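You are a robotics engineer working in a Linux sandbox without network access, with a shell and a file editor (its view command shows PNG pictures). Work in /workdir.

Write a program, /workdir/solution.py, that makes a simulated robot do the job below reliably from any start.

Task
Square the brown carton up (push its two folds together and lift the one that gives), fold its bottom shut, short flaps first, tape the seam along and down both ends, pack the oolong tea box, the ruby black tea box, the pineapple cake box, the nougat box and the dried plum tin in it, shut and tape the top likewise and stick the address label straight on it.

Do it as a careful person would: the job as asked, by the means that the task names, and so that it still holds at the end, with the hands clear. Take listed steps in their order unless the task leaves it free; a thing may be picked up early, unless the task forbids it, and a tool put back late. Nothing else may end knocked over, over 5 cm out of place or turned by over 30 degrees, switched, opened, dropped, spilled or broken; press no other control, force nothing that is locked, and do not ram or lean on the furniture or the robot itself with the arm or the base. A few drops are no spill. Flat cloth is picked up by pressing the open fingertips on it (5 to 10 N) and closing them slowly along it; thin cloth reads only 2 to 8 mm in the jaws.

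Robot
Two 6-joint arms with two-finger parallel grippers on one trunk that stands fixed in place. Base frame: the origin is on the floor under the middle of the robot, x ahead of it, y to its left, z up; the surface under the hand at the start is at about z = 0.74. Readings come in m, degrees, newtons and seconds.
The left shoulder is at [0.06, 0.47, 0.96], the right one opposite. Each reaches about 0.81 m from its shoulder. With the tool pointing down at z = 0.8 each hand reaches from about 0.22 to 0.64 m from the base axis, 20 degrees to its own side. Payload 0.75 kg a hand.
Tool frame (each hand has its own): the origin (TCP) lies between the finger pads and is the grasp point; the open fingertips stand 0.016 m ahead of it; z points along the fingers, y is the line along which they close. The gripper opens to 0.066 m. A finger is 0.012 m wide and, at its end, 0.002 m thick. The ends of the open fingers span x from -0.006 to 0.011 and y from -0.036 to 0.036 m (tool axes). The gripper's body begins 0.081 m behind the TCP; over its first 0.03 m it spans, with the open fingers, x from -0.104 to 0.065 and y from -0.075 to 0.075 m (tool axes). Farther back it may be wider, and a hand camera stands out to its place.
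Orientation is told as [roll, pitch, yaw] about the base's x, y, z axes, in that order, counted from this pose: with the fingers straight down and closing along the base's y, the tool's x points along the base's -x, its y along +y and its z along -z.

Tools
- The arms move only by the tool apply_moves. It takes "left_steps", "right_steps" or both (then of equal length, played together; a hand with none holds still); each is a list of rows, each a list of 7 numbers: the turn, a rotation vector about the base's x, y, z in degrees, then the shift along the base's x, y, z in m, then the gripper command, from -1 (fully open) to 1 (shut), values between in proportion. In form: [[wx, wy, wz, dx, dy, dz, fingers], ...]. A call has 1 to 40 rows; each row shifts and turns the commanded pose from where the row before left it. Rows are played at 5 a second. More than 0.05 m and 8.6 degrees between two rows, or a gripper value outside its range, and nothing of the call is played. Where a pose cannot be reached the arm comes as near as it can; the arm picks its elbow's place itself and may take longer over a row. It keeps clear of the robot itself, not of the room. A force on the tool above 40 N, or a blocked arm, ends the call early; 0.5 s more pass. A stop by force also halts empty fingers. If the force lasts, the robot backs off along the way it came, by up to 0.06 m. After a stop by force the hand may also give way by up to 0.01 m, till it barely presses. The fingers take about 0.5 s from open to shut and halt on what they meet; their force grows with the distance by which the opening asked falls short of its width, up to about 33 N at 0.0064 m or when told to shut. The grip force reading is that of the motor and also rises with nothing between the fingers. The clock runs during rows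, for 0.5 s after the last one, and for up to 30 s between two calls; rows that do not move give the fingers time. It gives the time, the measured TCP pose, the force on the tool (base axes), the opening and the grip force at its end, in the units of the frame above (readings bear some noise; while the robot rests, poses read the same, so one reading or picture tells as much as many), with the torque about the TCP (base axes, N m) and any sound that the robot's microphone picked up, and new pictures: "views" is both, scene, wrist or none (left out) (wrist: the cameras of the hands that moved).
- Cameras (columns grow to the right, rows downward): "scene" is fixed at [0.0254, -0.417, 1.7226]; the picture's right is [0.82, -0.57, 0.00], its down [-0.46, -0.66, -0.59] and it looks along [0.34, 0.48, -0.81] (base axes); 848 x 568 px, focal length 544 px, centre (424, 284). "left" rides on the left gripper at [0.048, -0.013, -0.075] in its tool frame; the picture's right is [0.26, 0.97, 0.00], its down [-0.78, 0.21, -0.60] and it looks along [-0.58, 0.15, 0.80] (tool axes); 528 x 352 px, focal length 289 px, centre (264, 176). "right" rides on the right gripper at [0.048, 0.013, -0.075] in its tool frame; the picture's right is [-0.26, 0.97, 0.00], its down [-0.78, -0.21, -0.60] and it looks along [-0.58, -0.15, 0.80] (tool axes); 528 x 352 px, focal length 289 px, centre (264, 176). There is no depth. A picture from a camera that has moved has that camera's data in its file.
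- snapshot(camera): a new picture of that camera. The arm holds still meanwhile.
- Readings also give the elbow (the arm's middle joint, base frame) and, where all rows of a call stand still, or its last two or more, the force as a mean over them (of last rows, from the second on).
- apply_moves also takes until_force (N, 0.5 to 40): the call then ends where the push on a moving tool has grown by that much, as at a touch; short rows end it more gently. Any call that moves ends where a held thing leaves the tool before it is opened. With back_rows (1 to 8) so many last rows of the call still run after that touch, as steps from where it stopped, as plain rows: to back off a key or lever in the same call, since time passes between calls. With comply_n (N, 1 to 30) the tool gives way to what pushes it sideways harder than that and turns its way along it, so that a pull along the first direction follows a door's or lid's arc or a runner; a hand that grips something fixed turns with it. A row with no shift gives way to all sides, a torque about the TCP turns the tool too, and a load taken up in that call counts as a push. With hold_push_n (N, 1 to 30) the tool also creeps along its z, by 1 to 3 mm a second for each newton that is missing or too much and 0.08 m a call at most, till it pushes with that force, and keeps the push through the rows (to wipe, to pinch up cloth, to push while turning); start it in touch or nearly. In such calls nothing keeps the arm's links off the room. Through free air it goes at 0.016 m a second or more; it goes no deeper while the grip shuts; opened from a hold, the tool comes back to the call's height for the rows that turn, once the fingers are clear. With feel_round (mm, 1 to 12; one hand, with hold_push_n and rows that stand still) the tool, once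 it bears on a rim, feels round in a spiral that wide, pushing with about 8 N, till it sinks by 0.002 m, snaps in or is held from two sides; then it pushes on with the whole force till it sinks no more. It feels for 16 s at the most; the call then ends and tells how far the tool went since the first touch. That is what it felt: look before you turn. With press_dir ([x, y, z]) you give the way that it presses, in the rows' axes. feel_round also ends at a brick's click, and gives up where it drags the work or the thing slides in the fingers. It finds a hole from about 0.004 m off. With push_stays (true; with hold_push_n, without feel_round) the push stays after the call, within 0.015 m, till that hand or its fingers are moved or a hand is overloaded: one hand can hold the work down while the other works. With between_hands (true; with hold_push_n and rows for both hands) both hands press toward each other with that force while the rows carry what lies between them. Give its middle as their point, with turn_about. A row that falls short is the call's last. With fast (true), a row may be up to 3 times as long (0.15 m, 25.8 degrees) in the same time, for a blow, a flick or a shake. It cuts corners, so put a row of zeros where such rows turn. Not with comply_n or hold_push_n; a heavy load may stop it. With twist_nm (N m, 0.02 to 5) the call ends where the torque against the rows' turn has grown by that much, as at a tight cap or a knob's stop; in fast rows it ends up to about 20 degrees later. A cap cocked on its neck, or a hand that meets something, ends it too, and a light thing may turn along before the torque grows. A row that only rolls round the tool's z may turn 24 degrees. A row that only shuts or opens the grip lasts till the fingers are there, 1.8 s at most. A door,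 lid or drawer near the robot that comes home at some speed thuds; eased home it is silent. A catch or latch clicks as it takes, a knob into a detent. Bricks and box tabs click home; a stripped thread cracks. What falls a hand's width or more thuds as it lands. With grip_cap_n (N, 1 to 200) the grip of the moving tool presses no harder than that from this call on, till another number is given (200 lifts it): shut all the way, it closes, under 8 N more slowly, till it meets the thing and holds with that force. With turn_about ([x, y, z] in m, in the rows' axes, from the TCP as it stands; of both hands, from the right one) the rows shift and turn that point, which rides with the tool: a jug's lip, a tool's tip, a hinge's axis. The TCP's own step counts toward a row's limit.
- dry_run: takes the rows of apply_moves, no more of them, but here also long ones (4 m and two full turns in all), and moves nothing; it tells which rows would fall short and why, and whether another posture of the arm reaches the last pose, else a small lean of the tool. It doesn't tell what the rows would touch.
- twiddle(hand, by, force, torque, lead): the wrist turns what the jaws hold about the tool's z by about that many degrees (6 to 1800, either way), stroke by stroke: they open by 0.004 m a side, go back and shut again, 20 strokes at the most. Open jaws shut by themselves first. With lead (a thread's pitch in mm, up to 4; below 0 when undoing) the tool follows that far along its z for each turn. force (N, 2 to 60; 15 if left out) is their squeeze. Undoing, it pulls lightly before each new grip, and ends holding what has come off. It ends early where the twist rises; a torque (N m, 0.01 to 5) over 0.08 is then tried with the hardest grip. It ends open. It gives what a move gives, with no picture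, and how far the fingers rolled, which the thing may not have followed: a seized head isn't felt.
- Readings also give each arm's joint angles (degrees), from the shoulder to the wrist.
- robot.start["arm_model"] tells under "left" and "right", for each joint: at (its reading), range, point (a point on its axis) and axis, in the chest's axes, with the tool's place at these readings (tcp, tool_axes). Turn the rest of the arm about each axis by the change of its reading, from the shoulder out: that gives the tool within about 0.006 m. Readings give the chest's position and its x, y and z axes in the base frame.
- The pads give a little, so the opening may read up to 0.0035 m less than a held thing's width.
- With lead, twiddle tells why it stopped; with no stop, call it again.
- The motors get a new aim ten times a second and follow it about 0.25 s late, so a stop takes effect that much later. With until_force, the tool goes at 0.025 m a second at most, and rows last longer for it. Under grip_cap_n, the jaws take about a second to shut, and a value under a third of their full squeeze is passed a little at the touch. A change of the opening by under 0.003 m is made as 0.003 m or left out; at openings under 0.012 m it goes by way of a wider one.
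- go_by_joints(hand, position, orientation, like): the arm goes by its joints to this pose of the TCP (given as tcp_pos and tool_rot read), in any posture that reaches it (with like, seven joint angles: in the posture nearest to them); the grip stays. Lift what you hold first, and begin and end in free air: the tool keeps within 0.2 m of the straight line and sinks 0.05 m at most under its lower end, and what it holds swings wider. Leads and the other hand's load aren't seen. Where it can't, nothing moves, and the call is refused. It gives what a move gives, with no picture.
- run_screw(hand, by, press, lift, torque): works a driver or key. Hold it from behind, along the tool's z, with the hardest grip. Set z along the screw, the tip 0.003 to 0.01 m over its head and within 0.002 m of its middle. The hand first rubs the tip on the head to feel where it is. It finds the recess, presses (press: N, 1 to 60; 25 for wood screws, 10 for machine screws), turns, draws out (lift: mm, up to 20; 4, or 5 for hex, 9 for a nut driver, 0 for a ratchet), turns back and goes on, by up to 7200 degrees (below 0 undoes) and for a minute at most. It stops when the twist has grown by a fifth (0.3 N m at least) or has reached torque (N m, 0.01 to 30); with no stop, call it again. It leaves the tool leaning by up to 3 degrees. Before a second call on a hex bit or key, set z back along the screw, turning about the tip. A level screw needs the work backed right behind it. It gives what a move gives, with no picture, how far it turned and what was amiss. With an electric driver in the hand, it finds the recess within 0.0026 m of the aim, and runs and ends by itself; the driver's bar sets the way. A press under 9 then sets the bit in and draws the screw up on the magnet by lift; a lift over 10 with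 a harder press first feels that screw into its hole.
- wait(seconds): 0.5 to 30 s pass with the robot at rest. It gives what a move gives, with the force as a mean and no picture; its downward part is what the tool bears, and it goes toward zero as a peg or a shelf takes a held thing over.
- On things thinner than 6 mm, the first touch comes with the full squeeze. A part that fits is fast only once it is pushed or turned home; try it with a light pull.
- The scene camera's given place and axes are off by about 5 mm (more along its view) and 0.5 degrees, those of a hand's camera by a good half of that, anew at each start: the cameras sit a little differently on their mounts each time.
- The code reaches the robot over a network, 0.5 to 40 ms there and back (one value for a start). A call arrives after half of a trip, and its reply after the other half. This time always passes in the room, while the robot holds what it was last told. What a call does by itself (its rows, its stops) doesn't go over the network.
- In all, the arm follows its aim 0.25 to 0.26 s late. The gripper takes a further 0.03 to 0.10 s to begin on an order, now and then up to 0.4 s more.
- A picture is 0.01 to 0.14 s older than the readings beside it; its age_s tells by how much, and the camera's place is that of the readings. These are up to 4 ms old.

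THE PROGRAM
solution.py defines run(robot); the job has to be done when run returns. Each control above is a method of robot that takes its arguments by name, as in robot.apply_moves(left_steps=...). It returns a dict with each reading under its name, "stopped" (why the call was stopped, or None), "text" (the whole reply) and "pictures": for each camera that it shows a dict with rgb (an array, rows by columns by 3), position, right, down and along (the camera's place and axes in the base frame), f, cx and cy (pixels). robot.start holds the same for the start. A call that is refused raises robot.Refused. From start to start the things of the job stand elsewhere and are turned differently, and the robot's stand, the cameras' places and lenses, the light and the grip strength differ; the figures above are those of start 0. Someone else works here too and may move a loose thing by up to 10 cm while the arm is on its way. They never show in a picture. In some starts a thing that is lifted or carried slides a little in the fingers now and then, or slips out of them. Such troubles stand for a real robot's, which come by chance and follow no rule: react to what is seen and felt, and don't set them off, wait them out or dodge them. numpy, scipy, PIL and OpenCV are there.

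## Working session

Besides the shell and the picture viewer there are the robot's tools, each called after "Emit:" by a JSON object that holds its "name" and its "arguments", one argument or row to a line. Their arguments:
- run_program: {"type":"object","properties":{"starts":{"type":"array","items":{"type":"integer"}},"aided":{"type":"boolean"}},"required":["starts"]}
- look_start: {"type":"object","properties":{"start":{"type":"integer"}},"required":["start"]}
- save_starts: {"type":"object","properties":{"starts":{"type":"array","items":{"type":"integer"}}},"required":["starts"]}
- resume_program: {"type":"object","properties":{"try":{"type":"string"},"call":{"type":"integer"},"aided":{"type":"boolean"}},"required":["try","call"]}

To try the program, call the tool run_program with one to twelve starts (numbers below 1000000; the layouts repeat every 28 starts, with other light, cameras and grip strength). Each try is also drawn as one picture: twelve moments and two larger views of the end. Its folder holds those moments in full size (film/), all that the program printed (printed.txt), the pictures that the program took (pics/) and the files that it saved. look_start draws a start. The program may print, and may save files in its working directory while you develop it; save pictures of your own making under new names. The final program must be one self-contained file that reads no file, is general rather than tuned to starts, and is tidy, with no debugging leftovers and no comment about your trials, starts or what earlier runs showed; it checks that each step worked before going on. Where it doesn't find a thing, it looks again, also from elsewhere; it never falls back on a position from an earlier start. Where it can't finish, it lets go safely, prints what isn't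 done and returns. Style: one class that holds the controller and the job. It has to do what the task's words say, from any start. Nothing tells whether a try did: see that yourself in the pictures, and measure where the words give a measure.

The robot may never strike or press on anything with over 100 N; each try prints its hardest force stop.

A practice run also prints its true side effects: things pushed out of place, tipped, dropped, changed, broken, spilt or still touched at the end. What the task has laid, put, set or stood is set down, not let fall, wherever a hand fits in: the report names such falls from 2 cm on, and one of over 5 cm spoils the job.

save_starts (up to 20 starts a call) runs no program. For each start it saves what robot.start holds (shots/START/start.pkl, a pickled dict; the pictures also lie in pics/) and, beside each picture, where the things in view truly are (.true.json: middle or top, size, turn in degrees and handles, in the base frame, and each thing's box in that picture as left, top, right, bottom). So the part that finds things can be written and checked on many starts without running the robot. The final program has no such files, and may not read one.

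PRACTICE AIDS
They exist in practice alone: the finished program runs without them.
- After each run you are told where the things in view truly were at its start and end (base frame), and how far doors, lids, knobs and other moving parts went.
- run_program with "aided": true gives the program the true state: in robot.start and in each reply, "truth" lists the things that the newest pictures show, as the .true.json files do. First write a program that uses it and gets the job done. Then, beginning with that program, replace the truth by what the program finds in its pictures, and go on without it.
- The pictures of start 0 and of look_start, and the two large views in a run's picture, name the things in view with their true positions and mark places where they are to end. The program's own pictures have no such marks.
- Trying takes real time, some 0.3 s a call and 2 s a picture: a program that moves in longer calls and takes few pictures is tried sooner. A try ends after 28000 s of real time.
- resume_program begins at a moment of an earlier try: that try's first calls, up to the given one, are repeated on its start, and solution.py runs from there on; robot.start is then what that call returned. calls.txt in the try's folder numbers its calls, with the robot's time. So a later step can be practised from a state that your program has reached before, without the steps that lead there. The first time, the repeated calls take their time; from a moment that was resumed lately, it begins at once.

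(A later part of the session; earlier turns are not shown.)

```bash
cd /workdir; cat src/a_head.py src/b_wfit.py
```

```text
"""Erects a flat carton, tapes its bottom, packs it, tapes its top and labels it."""
import contextlib
import functools
import itertools
import re

import cv2
import numpy as np
from scipy import sparse
from scipy.optimize import least_squares
from scipy.spatial.transform import Rotation

HANDS = ("left", "right")
SIDE = {"left": 1, "right": -1}
X, Y, Z = np.eye(3)
TABLE = 0.74

# Arm: link lengths, joint ranges, and the lag of its soft joints (degrees).
UPPER_ARM = np.array([0.06, 0.0, 0.3])
FOREARM = 0.3
HAND = 0.1998
STRETCH = 0.597
LOW = np.array([-175.0, -104, 2, -175, -105, -175])
HIGH = np.array([175.0, 70, 178, 175, 126, 175])
FRICTION = np.array([0.22, 0.43, 0.50, 0.32, 0.25, 0.27])
FRICTION_PER_NM = np.array([0, 0.085, 0, 0, 0, 0])
SAG_PER_NM = np.array([0, 0.17, 0.09, 0.53, 0.47, 0])
YIELD_PER_NM = np.array([0.36, 0.36, 0.36, 0.8, 0.8, 0.8])
OPEN = 0.066

# Postures of the left arm (mirrored for the right one) that show each joint's error to its camera.
SURVEY = np.array([(15, -30, 145, -105, 45, -95), (-50, 5, 60, -20, 85, -70), (25, 15, 115, -75, 110, -5),
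                   (-55, -35, 145, 35, 25, -30), (20, 5, 140, -90, 105, 40), (-55, 5, 65, 30, 105, 55),
                   (25, 10, 110, -60, 90, 85), (-55, 0, 50, 30, 85, 145), (-50, -40, 140, 95, 45, 40),
                   (-45, 15, 55, -10, 80, -80)], float)
# How far the cameras' mounts (left, right, scene: degrees, m) and the joints' zeros (degrees) may be off.
SPREAD = np.r_[np.repeat([0.25, 0.003, 0.25, 0.003, 0.5, 0.006], 3), [1.2, 0.4, 0.5, 2.5, 1.5, 1.8] * 2]
REST = np.array([-5, -25, 115, 0, 90, -5], float)
MIRROR = np.array([-1, 1, 1, -1, 1, -1])

# Carton: half its inner length and width, its card, and the heights of its walls and flaps.
HALF_LENGTH, HALF_WIDTH, CARD, WALL, FLAP, LEG = 0.11, 0.075, 0.0035, 0.101, 0.075, 0.0755
FLAT = 2.0
END = HALF_LENGTH + CARD

# Tape gun, in its own frame: where its handle is held, and its nose on the table. Its roller's radius.
GRIP, NOSE, ROLLER = np.array([-0.2246, 0.0323, 0]), np.array([0.008, 0, -0.029]), 0.012
# How far it can tilt between the jaws (degrees), and how deep the roller is aimed into the card beyond that.
PLAY, PRESS = 6.5, 0.016
# Where the roller is aimed to press on the carton's shut face (height), and on its ends (distance from its middle).
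DECK, SIDING = ROLLER - PRESS, END + ROLLER - 0.011
# How far the laden wrist lets the roller stray sideways, per degree of the gun's slope.
FLEX = 0.0003

# The colour of the table, by which each camera is balanced.
TABLE_COLOUR = np.array([163, 190, 167])
# Ranges of hue, saturation and brightness.
COLOURS = {"card": (20, 43, 0.24, 0.7, 0.14, 1), "red": (-12, 13, 0.4, 1, 0.14, 1), "pink": (-50, 6, 0.14, 0.38, 0.35, 1),
           "green": (75, 175, 0.2, 1, 0.2, 0.56), "yellow": (35, 62, 0.55, 1, 0.25, 1), "blue": (200, 245, 0.25, 1, 0.2, 1),
           "scarlet": (-12, 13, 0.28, 1, 0.14, 1), "maroon": (-14, 12, 0.4, 1, 0.04, 1), "amber": (17, 38, 0.6, 1, 0.25, 1),
           "white": (0, 360, 0, 0.09, 0.58, 1), "table": (80, 185, 0.085, 0.28, 0.4, 1)}
# The goods: colour, length, width, height, and place in the carton.
GOODS = {"oolong tea box": ("green", (0.09, 0.052, 0.038), (0.043, -0.056)),
         "ruby black tea box": ("red", (0.09, 0.052, 0.038), (0.043, 0.054)),
         "pineapple cake box": ("yellow", (0.068, 0.052, 0.034), (-0.042, -0.07)),
         "nougat box": ("pink", (0.068, 0.052, 0.034), (-0.042, 0.006)),
         "dried plum tin": ("blue", (0.055, 0.055, 0.038), (-0.04, 0.075))}
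# The height of the board that they stand on, and how far above that they are carried.
BOARD, CARRY = TABLE + 0.007, 0.18


class Trouble(Exception):
    """A step did not work out."""


class Doubt(Trouble):
    """A step's result is not confirmed, but the job can go on without it."""


def vec(*values):
    return np.array(values, float)


def unit(v):
    v = np.asarray(v, float)
    return v / np.linalg.norm(v, axis=-1, keepdims=True)


def sin(degrees):
    return np.sin(np.radians(degrees))


def cos(degrees):
    return np.cos(np.radians(degrees))


def wrap(degrees, period=360):
    return (degrees + period / 2) % period - period / 2


def pose(position=(0, 0, 0), axes=None):
    T = np.eye(4)
    T[:3, 3] = position
    if axes is not None:
        T[:3, :3] = axes
    return T


def shift(x=0.0, y=0.0, z=0.0):
    return pose((x, y, z))


def turn(axis, degrees):
    x, y, z = axis
    K = np.array([[0, -z, y], [z, 0, -x], [-y, x, 0]])
    return pose(axes=np.eye(3) + sin(degrees) * K + (1 - cos(degrees)) * K @ K)


def turn_about(point, axis, degrees):
    return pose(point) @ turn(axis, degrees) @ pose(-np.asarray(point))


def inverse(T):
    return pose(-T[:3, :3].T @ T[:3, 3], T[:3, :3].T)


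def apply(T, points):
    return np.asarray(points, float) @ T[:3, :3].T + T[:3, 3]


def yaw_of(T):
    return np.degrees(np.arctan2(T[1, 0], T[0, 0]))


def difference(A, B):
    """Turn (rotation vector, degrees) and shift that lead from pose A to pose B."""
    rotation = Rotation.from_matrix(B[:3, :3] @ A[:3, :3].T).as_rotvec(degrees=True)
    return np.r_[rotation, B[:3, 3] - A[:3, 3]]


def advanced(A, step):
    return pose(A[:3, 3] + step[3:], Rotation.from_rotvec(step[:3], degrees=True).as_matrix() @ A[:3, :3])


def tool(point, along, camera, depth=0.0):
    """Hand pose with the fingers pointing `along`, the camera's side toward `camera`,
    and the point `depth` ahead of the TCP at `point`."""
    z = unit(along)
    y = unit(np.cross(z, camera))
    return pose(np.asarray(point) - depth * z, np.column_stack([np.cross(y, z), y, z]))


def tip(point, along, camera, press=None):
    """Hand pose with the fingers' end at `point`, or with its leading edge there when moving along `press`."""
    T = tool(point, along, camera, 0.016) @ shift(x=-0.0025)
    return T if press is None else pose(-0.0085 * abs(T[:3, 0] @ press) * press) @ T


def bearing(azimuth, pitch):
    """The direction at this azimuth, pitched down."""
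    return vec(cos(azimuth) * cos(pitch), sin(azimuth) * cos(pitch), -sin(pitch))


DOWN = tool((0, 0, 0), -Z, -X)


def links(hand, q):
    """TCP pose, and each joint's axis and a point on it."""
    shoulder = shift(0.06, 0.47 * SIDE[hand], 0.96) @ turn(Z, q[0])
    elbow = shoulder @ turn(Y, q[1]) @ pose(UPPER_ARM) @ turn(Y, q[2])
    wrist = elbow @ shift(z=FOREARM) @ turn(Z, q[3])
    tcp = wrist @ turn(Y, q[4]) @ turn(Z, q[5]) @ shift(z=HAND)
    axes = np.array([Z, shoulder[:3, 1], shoulder[:3, 1], elbow[:3, 2], wrist[:3, 1], tcp[:3, 2]])
    return tcp, axes, np.array([T[:3, 3] for T in (shoulder, shoulder, elbow, wrist, wrist, wrist)])


def forward(hand, q):
    return links(hand, q)[0]


def mirrored(hand, q):
    """The hand's joint angles that match these of the left one."""
    return q if hand == "left" else q * MIRROR


def postures(hand, T):
    """The two wrist postures for a TCP pose, and how much nearer it is than full stretch."""
    w = T[:3, 3] - HAND * T[:3, 2] - (0.06, 0.47 * SIDE[hand], 0.96)
    upper = np.linalg.norm(UPPER_ARM)
    crank = np.degrees(np.arctan2(UPPER_ARM[0], UPPER_ARM[2]))
    bend = np.degrees(np.arccos(np.clip((w @ w - upper ** 2 - FOREARM ** 2) / (2 * upper * FOREARM), -1, 1)))
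    lift = np.degrees(np.arctan2(np.hypot(w[0], w[1]), w[2])
                      - np.arctan2(FOREARM * sin(bend), upper + FOREARM * cos(bend)))
    arm = [np.degrees(np.arctan2(w[1], w[0])), lift - crank, bend + crank]
    M = inverse(turn(Z, arm[0]) @ turn(Y, lift + bend)) @ T
    a, b, c = np.degrees([np.arctan2(M[1, 2], M[0, 2]), np.arccos(np.clip(M[2, 2], -1, 1)),
                          np.arctan2(M[2, 1], -M[2, 0])])
    return [vec(*arm, a, b, c), vec(*arm, wrap(a + 180), -b, wrap(c + 180))], STRETCH - np.linalg.norm(w)


def follow(hand, q, path):
    """Joint angles along closely spaced poses, and the least room that the joints keep (degrees)."""
    angles, room = [], 90.0
    for T in path:
        options, slack = postures(hand, T)
        q = min((q + wrap(o - q) for o in options), key=lambda o: np.abs(o - q).sum())
        room = min(room, (q - LOW).min(), (HIGH - q).min(), slack * 1000)
        angles.append(q)
    return angles, room


def subdivide(start, goals, step=0.02, angle=5.0):
    path = []
    for goal in goals:
        d = difference(start, goal)
        n = int(max(np.linalg.norm(d[:3]) / angle, np.linalg.norm(d[3:]) / step)) + 1
        path += [advanced(start, d * k / n) for k in range(1, n + 1)]
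        start = goal
    return path


def over_ledge(T):
    """How far (mm) the hand and its wrist keep from the ledge that carries the arms."""
    corners = apply(T, [(x, y, -0.1) for x in (-0.022, 0.022) for y in (-0.075, 0.075)])[:, ::2]
    wrist = np.linalg.norm(np.maximum(apply(T, -HAND * Z)[::2] - (0.14, 0.8), 0))
    return 1000 * min((corners - (0.19, 0.823)).max(1).min(), wrist - 0.072)


def room_along(hand, q, path):
    """The least room along a path from the angles q. A straight wrist and the ledge count as limits, too."""
    path = subdivide(forward(hand, q), path)
    angles, room = follow(hand, q, path)
    return min(room, np.abs(np.array(angles)[:, 4]).min() - 6, *map(over_ledge, path))


def best_posture(hand, path):
    """The posture at the path's first pose that keeps the most room along the path, and that room."""
    return max(((q, room_along(hand, q, path)) for q in postures(hand, path[0])[0]), key=lambda pair: pair[1])


def easiest(hand, options, path_for, q=None, ample=12):
    """The first of the options whose path leaves the arm ample room, or else the one that leaves the most.
    The arm starts from the angles q, or else in the posture that suits the path."""
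    def room(path):
        return best_posture(hand, path)[1] if q is None else room_along(hand, q, path)

    return max(options, key=lambda option: min(room(path_for(option)), ample))


def gravity_torques(hand, q):
    tcp, axes, points = links(hand, q)
    masses = [(1, (points[1] + points[2]) / 2, 0.8), (2, (points[2] + points[3]) / 2, 0.8),
              (4, apply(tcp, (0, 0, -0.16)), 0.4), (5, apply(tcp, (-0.012, 0, -0.105)), 0.6)]
    return sum((np.cross(at - points, -9.8 * kg * Z) * axes).sum(1) * (np.arange(6) <= last)
               for last, at, kg in masses)


def hsv_of(view):
    smooth = cv2.GaussianBlur(np.float32(view["rgb"]) / 255, (0, 0), 0.6)
    return cv2.split(cv2.cvtColor(smooth, cv2.COLOR_RGB2HSV))


def evidence(view, colours):
    """Per pixel: 1 for one of these colours, -1 for another, 0 where the dark robot may be in the way."""
    h, s, v = hsv_of(view)
    result = np.float32((v < 0.12) | (v < 0.42) & (s < 0.25)) - 1
    for name in colours:
        h0, h1, s0, s1, v0, v1 = COLOURS[name]
        result[((h - h0) % 360 <= h1 - h0) & (s >= s0) & (s <= s1) & (v >= v0) & (v <= v1)] = 1
    if colours[0] in ("white", "table"):
        result[result == 0] = -0.6
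    return result


def balance(views):
    """The gains that take the cast and the exposure out of a camera's pictures."""
    table = np.concatenate([view["rgb"][evidence(view, ["table"]) > 0] for view in views])
    return TABLE_COLOUR / np.median(table, 0) if len(table) > 5000 else np.ones(3)


def balanced(rgb, gains):
    return np.uint8(np.clip(rgb * gains, 0, 255 * min(gains.min(), 1)))


def outlines(view, parts):
    """Pixels of the convex parts' corners, and for each part the corners that make its outline."""
    pixels = np.float32(project(view, np.concatenate(parts))[0].clip(-3000, 3000))
    ends = np.cumsum([len(part) for part in parts])
    return pixels, [end - len(part) + cv2.convexHull(pixels[end - len(part):end], returnPoints=False)[:, 0]
                    for part, end in zip(parts, ends)]


def silhouette(view, parts, shrink=1):
    pixels, hulls = outlines(view, parts)
    mask = np.zeros(np.array(view["rgb"].shape[:2]) // shrink, np.uint8)
    for hull in hulls:
        cv2.fillConvexPoly(mask, np.int32(((pixels[hull] + 0.5) / shrink - 0.5) * 16), 1, cv2.LINE_8, 4)
    return mask


def sample(image, pixels):
    return cv2.remap(image, np.float32(pixels), None, cv2.INTER_LINEAR, borderValue=0)


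def edge_misses(view, image, shapes, reach):
    """How far out the seen edge lies along the outline of shapes[0] (nan: none there), and how far out
    each further shape moves that outline. Hidden stretches are left out."""
    pixels, hulls = outlines(view, shapes[0])
    a, b = np.concatenate(hulls), np.concatenate([np.roll(hull, -1) for hull in hulls])
    counts = np.int32(np.linalg.norm(pixels[b] - pixels[a], axis=1).clip(0, 600) / 4 + 0.5)
    t = np.concatenate([(np.arange(n) + 0.5) / max(n, 1) for n in counts])[:, None]
    a, b = np.repeat(a, counts), np.repeat(b, counts)
    if not len(a):
        return np.zeros(0), np.zeros((0, len(shapes) - 1))
    at, out = pixels[a] * (1 - t) + pixels[b] * t, unit(pixels[b] - pixels[a])[:, ::-1] * (1, -1)
    steps = np.arange(-reach - 2.5, reach + 2.6, 0.5)
    lines = at[:, None] + steps[:, None] * out[:, None]
    profile, model = sample(image, lines), sample(np.float32(silhouette(view, shapes[0])), lines)
    free = np.where(steps > 0, np.cumsum((model > 0.5) & (steps > 1.7), 1) == 0, True)
    rise = np.cumsum(profile * free, 1)
    step = 2 * rise[:, 5:-5] - rise[:, :-10] - rise[:, 10:]
    best = (step + 0.1 * rise[:, 5:-5] - 0.02 * np.abs(steps[5:-5])).argmax(1)
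    n = np.arange(len(best))
    miss = steps[5 + best] + 0.25 * (rise[n, best + 10] - rise[n, best] + 1)
    miss[step[n, best] < 5.5] = np.nan
    middle = len(steps) // 2
    keep = free[:, middle + 5] & ((np.abs(profile[:, [middle - 5, middle + 5]]).min(1) > 0.5) | np.isfinite(miss))
    moved = np.array([project(view, np.concatenate(shape))[0] - pixels for shape in shapes[1:]])
    return miss[keep], ((moved[:, a] * (1 - t) + moved[:, b] * t) * out).sum(2).T[keep]


def fit(views, colours, shape, guess, spread, search=True):
    """The values, about guess +- spread, with which the convex parts shape(values) best cover these colours.
    Also returns the share of the outline that lies on an edge, and the values' uncertainty."""
    guess, spread = np.array(guess, float), np.array(spread, float)
    images = [evidence(view, colours) for view in views]
    z = np.zeros(len(guess))
    if search:
        small = [cv2.resize(image, None, fx=0.25, fy=0.25, interpolation=cv2.INTER_AREA) for image in images]
        random, width = np.random.default_rng(0), np.full(len(z), 0.6)

        def cover(candidate):
            parts = shape(guess + spread * candidate)
            return sum((image + 0.5 * (image < 0) * -image)[silhouette(view, parts, 4) > 0].sum()
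                       * (np.linalg.norm(parts[0][0] - view["pose"][:3, 3]) / view["f"])
                       for view, image in zip(views, small))

        best = z[None]
        for n in (400, 150, 100, 100):
            best = np.r_[best, best[random.integers(len(best), size=n)] + width * random.normal(size=(n, len(z)))]
            best = best.clip(-1.3, 1.3)
            best = best[np.argsort([-cover(candidate) for candidate in best])[:6]]
            width = width * 0.45
        z = best[0]
    for reach in (14, 14, 10, 10, 7, 5, 4, 3, 3):
        shapes = [shape(guess + spread * (z + 0.01 * step)) for step in np.eye(len(z) + 1, len(z), -1)]
        miss, moves = map(np.concatenate, zip(*(edge_misses(*pair, shapes, reach) for pair in zip(views, images))))
        found = np.isfinite(miss)
        miss, moves = miss[found], moves[found] * 100
        step = np.zeros(len(z))
        for scale in (reach / 2, reach / 3, reach / 4):
            weight = 0.2 / scale / (1 + ((miss - moves @ step) / scale) ** 2) ** 2
            covariance = np.linalg.inv(moves.T * weight @ moves + np.eye(len(z)))
            step = covariance @ (moves.T * weight @ miss - z)
        z = z + step
    share = (np.abs(miss - moves @ step) < 1.5).sum() / (len(found) + 10)
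    return guess + spread * z, share, spread * np.sqrt(np.diag(covariance))


def rim(length, width):
    """Points round a box's or, where length and width are the same, a tin's outline, and the way out at each."""
    if length == width:
        out = np.array([bearing(a, 0) for a in range(0, 360, 9)])
        return out * length / 2, out
    out = np.repeat([X, Y, -X, -Y], 10, 0)
    return (out + np.tile(np.linspace(-0.9, 0.9, 10), 4)[:, None] * np.cross(Z, out)) * (length / 2, width / 2, 0), out


def match(views, colour, size, spread):
    """The x, y, turn and z, within the spread, of the foot of a printed box or tin: where its colour and its brand's
    blue band lie, and its edges fall on the pictures' edges. A view counts as far as neither robot nor carton hides
    the thing, and one view tells no z. Also returns how well colour and edges agree."""
    outline, out = rim(*size[:2])
    top, random = size[2] * Z, np.random.default_rng(0)
    images = [(np.float32(own), np.float32(~own & (evidence(view, ["blue"]) > 0)), np.float32(own | (evidence(view, ["card"]) < 0)),
               np.log(np.float32(view["rgb"]) + 40)) for view in views for own in [evidence(view, [colour]) > 0]]

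    def seen(view, image, places, points, border=cv2.BORDER_REPLICATE):
        flat = places[:, :1] + 1j * places[:, 1:2] + np.exp(1j * np.radians(places[:, 2:3])) * (points[:, 0] + 1j * points[:, 1])
        pixels = project(view, np.dstack([flat.real, flat.imag, places[:, 3:] + points[:, 2]]))[0]
        return cv2.remap(image, np.float32(pixels), None, cv2.INTER_LINEAR, borderMode=border)

    def scores(view, own, band, clear, light, places, step):
        eye = apply(inverse(placed(*places[0])), view["pose"][:3, 3])
        facing, gap = ((eye - outline) * out).sum(1) > 0, max(step, 1.1 * np.linalg.norm(eye) / view["f"])
        inside = np.r_[0.85 * outline + top, 0.5 * outline[::2] + top, outline[facing] + top / 2]
        around = outline + 0.008 * out + ~facing[:, None] * top
        line, way = np.r_[outline + top, outline[facing]], gap * np.r_[out, out[facing]]
        inner, outer = (seen(view, light, places, line + side * way) for side in (-1, 1))
        lit = np.minimum(inner.max(2), outer.max(2)) > np.log(80)
        banded = 1 + 1.5 * np.minimum(seen(view, band, places, inside).mean(1), 0.25)
        return (banded * seen(view, own, places, inside).mean(1) - seen(view, own, places, around).mean(1),
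                np.where(lit, np.tanh(np.linalg.norm(inner - outer, axis=2) / 0.45), 0.3).mean(1),
                np.clip(2 * seen(view, clear, places, inside[::3], cv2.BORDER_CONSTANT).mean(1) - 0.4, 0.02, 1))

    best, witnesses = np.zeros((1, 4)), 0
    for count, width, step, weight in ((9000, (*spread, 0), 0.004, 0.7), (7000, (0.018, 0.018, 20, 0), 0.0025, 1),
                                       (4000, (0.004, 0.004, 5, 0.005), 0.0015, 2), (1500, (0.0015, 0.0015, 1.5, 0.002), 0.001, 2)):
        steps = width * random.uniform(-1, 1, (count, 4)) * (1, 1, 1, witnesses > 1.4)
        places = np.r_[best, best[random.integers(len(best), size=count)] + steps]
        tint, edges, sight = np.swapaxes([scores(view, *image, places, step) for view, image in zip(views, images)], 0, 1)
        tint, edges = np.average(tint, 0, sight), np.average(edges, 0, sight)
        order = np.argsort(-tint - weight * edges)
        crosswise = np.abs(wrap(places[order, 2] - places[order[0], 2], 180)) > 45
        best = places[np.r_[order[~crosswise][:count // 300], order[crosswise][:count // 300]]]
        witnesses = sight[:, order[0]].sum()
    return best[0], tint[order[0]], edges[order[0]]


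# ---------------------------------------------------------------------- the things' shapes


def block(xs, ys, zs):
    return np.array(list(itertools.product(xs, ys, zs)), float)


def drum(x, y, radius, zs):
    return np.array([(x + radius * cos(a), y + radius * sin(a), z) for a in range(0, 360, 20) for z in zs])


def placed(x, y, yaw, z=0.0):
    return shift(x, y, z) @ turn(Z, yaw)


def corners(skew):
    """The carton's inner corners about its middle: the ends of the front, left, back and right wall."""
    x, y = HALF_WIDTH * sin(skew), HALF_WIDTH * cos(skew)
    return vec((-x, y - HALF_LENGTH, 0), (-x, y + HALF_LENGTH, 0), (x, HALF_LENGTH - y, 0), (x, -HALF_LENGTH - y, 0))


def carton(skew, upper, legs):
    """The standing carton about its foot. upper: its upper flaps' angles; legs: it stands on its lower flaps."""
    ring, top = corners(skew), (LEG if legs else 0.0) + WALL
    parts = []
    for a, b, angle in zip(ring, np.roll(ring, -1, 0), upper):
        along = unit(b - a)
        out = vec(-along[1], along[0], 0)
        up, face = cos(angle) * Z - sin(angle) * out, cos(angle) * out + sin(angle) * Z
        parts.append(np.array([end + CARD * t * out + z * Z for end in (a, b) for t in (0, 1) for z in (0, top)]))
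        parts.append(np.array([end + top * Z + CARD / 2 * out + r * up + CARD * t * face
                               for end in (a + 0.002 * along, b - 0.002 * along) for t in (-0.5, 0.5) for r in (0, FLAP)]))
    return parts


def lying(x, y, yaw, skew):
    """The frame of the carton's foot while it lies on its front wall, whose middle is at x, y."""
    return placed(x, y, yaw) @ shift(LEG + WALL / 2, -HALF_WIDTH * cos(skew),
                                     TABLE + CARD + HALF_WIDTH * sin(skew)) @ turn(Y, -90)


def moved(T, parts):
    return [apply(T, part) for part in parts]


def gun(T, roll=True):
    """The tape gun's red handle, and its amber roll or only that roll's red hub.
    Its frame: on the roller, x toward the nose, y toward the roll."""
    disc = drum(-0.1025, 0.0602, 0.0535, (-0.024, 0.024)) if roll else drum(-0.1025, 0.0602, 0.037, (0.024,))
    handle = [block((a - 0.29, -0.1633), (0.022 + b, 0.0426 - b), (c - 0.0143, 0.0143 - c)) for a, b, c in 0.003 * (1 - np.eye(3))]
    return moved(T, [np.concatenate(handle), disc])


def label(T):
    return moved(T, [block((-0.057, 0.057), (-0.038, 0.038), (0,))])
```

```bash
cd /workdir; cat src/f_pack.py src/g_work.py
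```

```text
    # ------------------------------------------------------------------ the job: packing

    @staticmethod
    def clamping(hand, middle, angle, gap):
        """The pose with one fingertip at an end of the carton, which is turned by the angle about its long axis."""
        side = SIDE[hand]
        T = turn(Z, 42 * side) @ tip((0, 0, 0), -side * Y, Z)
        return middle @ turn(Y, 46 + 0.91 * angle) @ shift(y=side * (END + gap)) @ pose(0.012 * T[:3, 1] * np.sign(T[1, 1] * side)) @ T

    def quarter_turn(self, before, after, place):
        """Turns the carton between two fingertips, which are so high above the table before and after."""
        step = difference(self.box, place)
        stops = [(self.box @ shift(z=TABLE + before), 0, gap) for gap in (0.02, -0.01)]
        stops += [(advanced(self.box, step * angle / 90) @ shift(z=TABLE + 0.155), angle, -0.01) for angle in range(0, 91, 10)]
        stops += [(place @ shift(z=TABLE + after - 0.002), 90, gap) for gap in (-0.01, 0.02)]
        paths = {hand: [self.clamping(hand, *stop) for stop in stops] for hand in HANDS}
        if self.opening["left"] == self.opening["right"] == 0.02:
            self.move(**{hand: [self.clamping(hand, self.box @ shift(z=TABLE + 0.11), angle, 0.025) for angle in range(90, -1, -15)]
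                         for hand in HANDS})
        else:
            self.opening.update(left=0.02, right=0.02)
            self.travel(**{hand: [self.clamping(hand, stops[2][0] @ shift(z=0.035), 0, 0.04), *paths[hand]] for hand in HANDS})
        self.move(**{hand: paths[hand][0] for hand in HANDS})
        self.settle(*HANDS)
        self.move(**{hand: paths[hand][1] for hand in HANDS}, speed=0.03)
        self.move(**{hand: paths[hand][2:-1] for hand in HANDS}, speed=0.06, spin=25)
        self.move(**{hand: paths[hand][-1] for hand in HANDS}, speed=0.05)
        self.box = place

    def turn_over(self):
        place = self.packing_place()
        self.quarter_turn(0.108, 0.0785, self.box)
        self.quarter_turn(0.0785, 0.0705, place)
        self.move(**{hand: self.clamping(hand, place @ shift(z=TABLE + 0.23), 90, 0.04) for hand in HANDS})
        self.legs = self.bent = self.tacked = False
        self.flaps = np.zeros(4)
        self.see_carton(loose=20)

    def spread_flaps(self):
        """Bends the top flaps outward, out of the hand's way."""
        sweep = [(0.03, 0.12), (0.03, 0.058), (-0.02, 0.05), (-0.045, 0.025), (-0.052, -0.012), (-0.055, 0.04), (-0.055, 0.12)]
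        for across, half, opening, pitch in ((Y, HALF_LENGTH, OPEN, 62), (X, HALF_WIDTH, 0, 45)):
            paths = {hand: [self.box @ tip(SIDE[hand] * (half - inward) * across + (self.top() + height) * Z,
                                           bearing(-90 * SIDE[hand], pitch), -Z) for inward, height in sweep] for hand in HANDS}
            self.opening.update(left=opening, right=opening)
            self.travel(**paths)
            self.move(**{hand: paths[hand][1:5] for hand in HANDS}, speed=0.06, dwell=8)
            self.move(**{hand: paths[hand][5:] for hand in HANDS})
        self.move(**{hand: shift(y=0.15 * SIDE[hand]) @ self.aim(hand) for hand in HANDS})
        self.flaps = np.full(4, -55.0)
        self.see_carton(loose=20)

    def packing_place(self):
        return placed(max(0.362, self.edge + 0.085), np.clip(0.3 * self.lane + 0.013, self.lane - 0.07, self.lane + 0.065), 0)

    def see_goods(self, name, looks, guess, spread, least=0.1, sure=0.45):
        """The pose of the thing's foot, and its size as it stands. It is looked for upright first,
        and in further views while its edges agree less than `sure`."""
        colour, (length, width, height), _ = GOODS[name]
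        found = []
        for more, views in enumerate(looks):
            views = [dict(view, pose=inverse(guess) @ view["pose"]) for view in views]
            for size in [(length, width, height), (length, height, width), (width, height, length)][:3 if more else 1]:
                place, tint, edges = match(views, colour, size, spread)
                if tint > least and edges > 0.45 and tint + edges > 0.58 + least:
                    found.append((edges, guess @ placed(*place[:2], wrap(place[2], 180) * (size[0] != size[1]), place[3]), size))
                    if edges > sure:
                        return found[-1][1:]
        if not found:
            raise Trouble(f"the {name} is not to be seen")
        return max(found, key=lambda sighting: sighting[0])[1:]

    def pick(self, name, foot, size):
        """Lifts the thing by its long sides, and notes the hand's pose in the thing's frame."""
        y = GOODS[name][2][1]
        leans = (min(17, 7 + 340 * abs(y)), *((12, 7) if y > 0.02 else (22, 27)))
        self.held = held = easiest("left", [shift(z=size[2] - 0.006) @ turn(Y, -lean) @ DOWN for lean in leans], lambda T: [
            self.setting(name, *stop) @ T for stop in ((0, 0.14), (0.8, 0.046), (1, 0))], ample=4 if y > 0 else 12)

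        def path(foot):
            return [foot @ held @ shift(z=-0.13), foot @ held, shift(z=CARRY) @ foot @ held, self.setting(name, 0, CARRY) @ held]

        def go_over(foot):
            yaws = (0, -35, 35, -70, 70) if size[0] == size[1] else (0, 180)
            foot = easiest("left", [foot @ turn(Z, yaw) for yaw in yaws], path)
            self.travel(left=path(foot))
            return foot

        def see(looks, guess):
            foot = self.see_goods(name, looks, guess, (0.11, 0.11, 90))[0]
            if np.abs(difference(guess, foot) / (20, 20, 20, 0.03, 0.03, 0.03)).max() < 1:
                return foot
            self.move(left=guess @ held @ shift(z=-0.13))
            return go_over(foot)

        self.opening["left"] = OPEN
        foot = self.approach(go_over(foot), lambda T: dict(left=T @ held @ shift(0.035, 0, -0.065)), see)
        foot[2, 3] = (foot[2, 3] + BOARD) / 2
        self.move(left=foot @ held @ shift(z=-0.04))
        self.settle("left")
        self.descend("left", foot @ held, 0.01)
        self.jaws(left=0, grip_cap_n=16)
        if abs(self.width("left") - size[1]) > 0.007:
            raise Trouble(f"the fingers missed the {name}")
        self.load["left"], self.origin["left"] = name, foot @ held
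        self.move(left=shift(z=CARRY) @ foot @ held)

    def setting(self, name, part, height, aside=0.0):
        """The thing's pose on this part of the way from the carton's middle to its place, tilted so that the hand clears the walls."""
        _, size, (x, y) = GOODS[name]
        along = np.interp(part, (0.4, 0.8), (np.clip(y, -0.035, 0.052), y + aside)) + max(0, height - 0.14)
        tilt = turn_about((-size[1] / 2 * np.sign(x), 0, 0), Y, np.interp(height, (0.02, 0.12), (-17 * np.sign(x), -17 * (x > 0))))
        return self.box @ shift(part * x, along, BOARD + height) @ tilt @ turn(Z, 90 - 100 * height if y > 0.02 else -90)

    def set_down(self, name):
        self.move(left=self.setting(name, 0, CARRY) @ self.held, spin=35)
        self.move(left=self.setting(name, 0, 0.14) @ self.held)
        self.settle("left")
        view, held = self.view("right"), self.held
        self.see_carton(itertools.chain([[view, self.view("scene")]], self.watching_carton()), 4)
        with contextlib.suppress(Trouble):
            foot = self.see_goods(name, [[view]], self.where("left") @ inverse(held), (0.015, 0.015, 6), 0)[0]
            held = inverse(foot) @ self.where("left")
        self.move(left=self.setting(name, 0, 0.14) @ held)
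        self.move(left=self.setting(name, 0.4, 0.07) @ held, speed=0.08)
        for aside in (0, 0.008, -0.008):
            self.move(left=[self.setting(name, *stop, aside) @ held for stop in ((0.8, 0.046), (1, 0.022))], speed=0.06)
            if self.lag("left")[2] < 0.009:
                self.move(left=self.setting(name, 1, 0, aside) @ held, speed=0.06)
            if self.lag("left")[2] < 0.009:
                break
        kept = self.width("left") > 0.025
        self.jaws(left=self.width("left") + 0.009)
        self.load["left"] = None
        self.move(left=[self.setting(name, *stop) @ held for stop in ((1, 0.022), (0.4, 0.07), (0, 0.14), (0, CARRY))], speed=0.08)
        if not kept:
            raise Trouble(f"the {name} has slipped out")

    def watching_carton(self):
        return self.looks(apply(self.box, (self.top() - 0.02) * Z), ["right"])

    def find_goods(self, name):
        """Looks for the thing on its board, and else round the carton."""
        for around in (self.stock, vec(*self.box[:2, 3], BOARD)):
            with contextlib.suppress(Trouble):
                return self.see_goods(name, self.looks(around, ["left"]), pose(around), (0.22, 0.22, 90), sure=0.58)
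        raise Doubt(f"the {name} is not to be seen")

    def pack(self, name):
        self.see_carton(self.watching_carton(), 4)
        if not self.load["left"]:
            foot, size = self.find_goods(name)
            if np.all(np.abs((inverse(self.box) @ foot)[:2, 3]) < (HALF_WIDTH, HALF_LENGTH)):
                return
            self.pick(name, foot, size)
        self.set_down(name)

    # ------------------------------------------------------------------ the job: labelling

    def see_label(self, looks, guess, spread=(0.04, 0.04, 10)):
        return placed(*self.locate("label", looks, ["white"], lambda p: label(placed(*p)),
                                   (*guess[:2, 3], yaw_of(guess), guess[2, 3]), (*spread, 0.003), within=0.004, least=0.38))

    @staticmethod
    def peeling(sheet, slant, stops, pitch=18):
        """The right hand's poses that pinch the label's near end, each so far back, up and ahead."""
        return [sheet @ tool((ahead - 0.048, 0.018, height), bearing(-40, pitch), -bearing(50, 0)) @ turn(Y, slant) @ shift(z=-0.011 - back)
                for back, height, ahead in stops]

    def taking(self, sheet, slant, pitch):
        return self.peeling(sheet, slant, ((0.032, 0.08, 0), (0.032, 0, 0), (0, 0, 0), (0, 0.06, 0), (0, 0.13, 0)), pitch)

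    def laying(self, sheet, slant):
        return self.peeling(sheet, slant, ((0, 0.12, 0.012), (0, 0.07, 0.012), (0, 0.04, 0.008), (0, 0.025, 0.003), (0, 0.012, 0),
                                           (0, 0.005, 0), (0.015, 0.008, 0), (0.04, 0.012, 0), (0.06, 0.1, 0)))

    def label_places(self):
        return [self.box @ placed(x, 0, 92, self.top()) for x in (-0.024, -0.012, 0)]

    def take_label(self):
        """Pinches the label's end that juts out over the feeder, at a slant that suits the whole way to the carton."""
        def way(slant):
            return self.taking(sheet, slant, pitch) + self.laying(self.label_places()[-1], slant)

        def clear_of_gun(slant):
            handle = apply(self.gun_home, np.linspace((-0.29, 0.032, 0), (0, 0.032, 0), 30))
            rail = np.concatenate([apply(T, block((-0.022, 0, 0.022), (-0.075, 0.075), (-0.075, -0.1))) for T in way(slant)[1:3]])
            return np.linalg.norm(handle[:, None] - rail, axis=2).min() > 0.026

        def looks():
            for views in self.looks(self.feeder[:3, 3], ["right"], 0.33):
                from_above[:] = [view for view in views if view["camera"] == "right"]
                yield views

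        from_above = []
        sheet = self.see_label(looks(), self.feeder, (0.08, 0.08, 25))
        for pitch in (18, 26, 34):
            self.slant = easiest("right", [*filter(clear_of_gun, (0, -8, 8, -16, 16, -24, 24, -32, 32))] or [-32], way)
            if clear_of_gun(self.slant) and best_posture("right", way(self.slant))[1] > 3:
                break
        self.opening["right"] = 0.03
        self.travel(right=way(self.slant))
        self.feeder = self.approach(sheet, lambda T: dict(right=self.taking(T, self.slant, pitch)[1]),
                                    lambda near, T: self.see_label([from_above + near[0]], T))
        path = self.taking(self.feeder, self.slant, pitch)
        self.move(right=path[2], speed=0.03)
        self.settle("right")
        self.jaws(right=0, grip_cap_n=200)
        self.move(right=shift(z=0.035) @ path[2], speed=0.03)
        if self.width("right") > 0.0018 and self.lag("right")[2] < -0.008:
            self.move(right=path[2], speed=0.03)
            self.jaws(right=0.03)
            raise Trouble("the fingers caught the label's feeder")
        self.load["right"], self.origin["right"] = "label", path[2]
        self.move(right=path[3], speed=0.03)
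        self.move(right=path[4])

    def label_is_on_feeder(self):
        with contextlib.suppress(Trouble):
            return abs(self.see_label([[self.view("scene")]], self.feeder)[1, 3] - self.feeder[1, 3]) < 0.05
        return False

    def stick_label(self):
        """Lays the label on the carton from its drooping end on. The left hand holds that end while the right one slips off."""
        def pressing(x, height):
            return sheet @ tip((x, 0, height), bearing(180, 55), -Z)

        self.see_carton(self.looks(apply(self.box, self.top() * Z), ["left"]), 4)
        sheet = easiest("right", self.label_places(), lambda T: self.laying(T, self.slant), self.plan["right"])
        self.opening["left"], path = 0, self.laying(sheet, self.slant)
        self.travel(left=[pressing(0.1, 0.1), pressing(0.035, 0)])
        self.move(right=path[0])
        self.refresh("right")
        if self.label_is_on_feeder():
            self.load["right"] = None
            raise Trouble("the fingers missed the label")
        self.move(right=path[1], speed=0.05)
        self.settle("right")
        self.move(right=path[2:6], speed=0.03)
        self.move(left=[pressing(0.035, 0.04), pressing(0.035, -0.005)], speed=0.04, dwell=3)
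        self.jaws(right=0.012)
        self.load["right"], self.label_place = None, sheet
        self.move(right=path[6:8], speed=0.02)
        self.move(pressing(0.04, 0.04), path[8])

    def rub_label(self):
        """Strokes the label down with trailing fingers while the left hand holds the carton."""
        stroke = [self.label_place @ tip((x, 0, height), bearing(0, 50), -Z)
                  for x, height in ((0.047, 0.025), (0.047, -0.005), (-0.056, -0.005), (-0.056, 0.025))]
        self.opening.update(left=OPEN, right=0)
        self.travel([self.behind(-0.012, 0.05), self.behind(-0.02, 0)], [shift(z=0.08) @ stroke[-1], *stroke])
        self.move(left=self.behind(-0.02, -0.009), speed=0.04)
        for self.opening["right"] in (0, 0.028, 0.056):
            self.move(right=stroke, speed=0.06)
        self.move(self.behind(0, 0.07), shift(z=0.08) @ stroke[-1])

    def label(self):
        if self.label_place is None:
            if not self.load["right"]:
                self.take_label()
            self.stick_label()
        self.rub_label()
        views = next(self.looks(self.label_place[:3, 3]))
        self.see_carton(itertools.chain([views], self.looks(self.label_place[:3, 3])), 4)
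        found = inverse(self.box) @ self.see_label(itertools.chain([views], self.looks(self.label_place[:3, 3])), self.label_place)
        if abs(yaw_of(found) - 90) > 8 or abs(found[0, 3]) > HALF_WIDTH - 0.034:
            raise Doubt("the label sits askew")

    # ------------------------------------------------------------------ the job as a whole

    def steps(self):
        return {"getting ready": self.get_ready, "opening the carton out": self.open_out, "standing it up": self.stand_up,
                "squaring it up": self.square_up, "closing its bottom": self.close, "turning it over": self.turn_over,
                "spreading its top flaps": self.spread_flaps,
                **{f"packing the {name}": functools.partial(self.pack, name) for name in GOODS},
                "closing its top": self.close, "labelling it": self.label}

    def attempt(self, step, hands=HANDS):
        """Does the step. After a trouble it withdraws these hands and begins the step again."""
        for last in (False, False, False, True):
            try:
                return step()
            except Trouble as trouble:
                if last:
                    raise
                print("trying again:", trouble)
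                self.withdraw(hands)

    def let_go(self):
        """Puts down what the hands still carry, and takes them away."""
        self.withdraw()
        for hand in HANDS:
            with contextlib.suppress(Trouble):
                if self.load[hand] == "tape gun":
                    self.free_right_hand()
                elif self.load[hand]:
                    self.move(**{hand: [shift(z=CARRY) @ self.origin[hand], self.origin[hand]]}, speed=0.08)
                    self.load[hand] = None
        self.withdraw()

    def work(self):
        steps, undone = self.steps(), []
        for number, (name, step) in enumerate(steps.items()):
            try:
                self.attempt(step)
            except Trouble as trouble:
                undone.append(f"{name} ({trouble})")
                self.let_go()
                if not isinstance(trouble, Doubt):
                    undone += list(steps)[number + 1:]
                    break
        print("Not done: " + "; ".join(undone) if undone else "The job is done.")


def run(robot):
    Job(robot).work()
```

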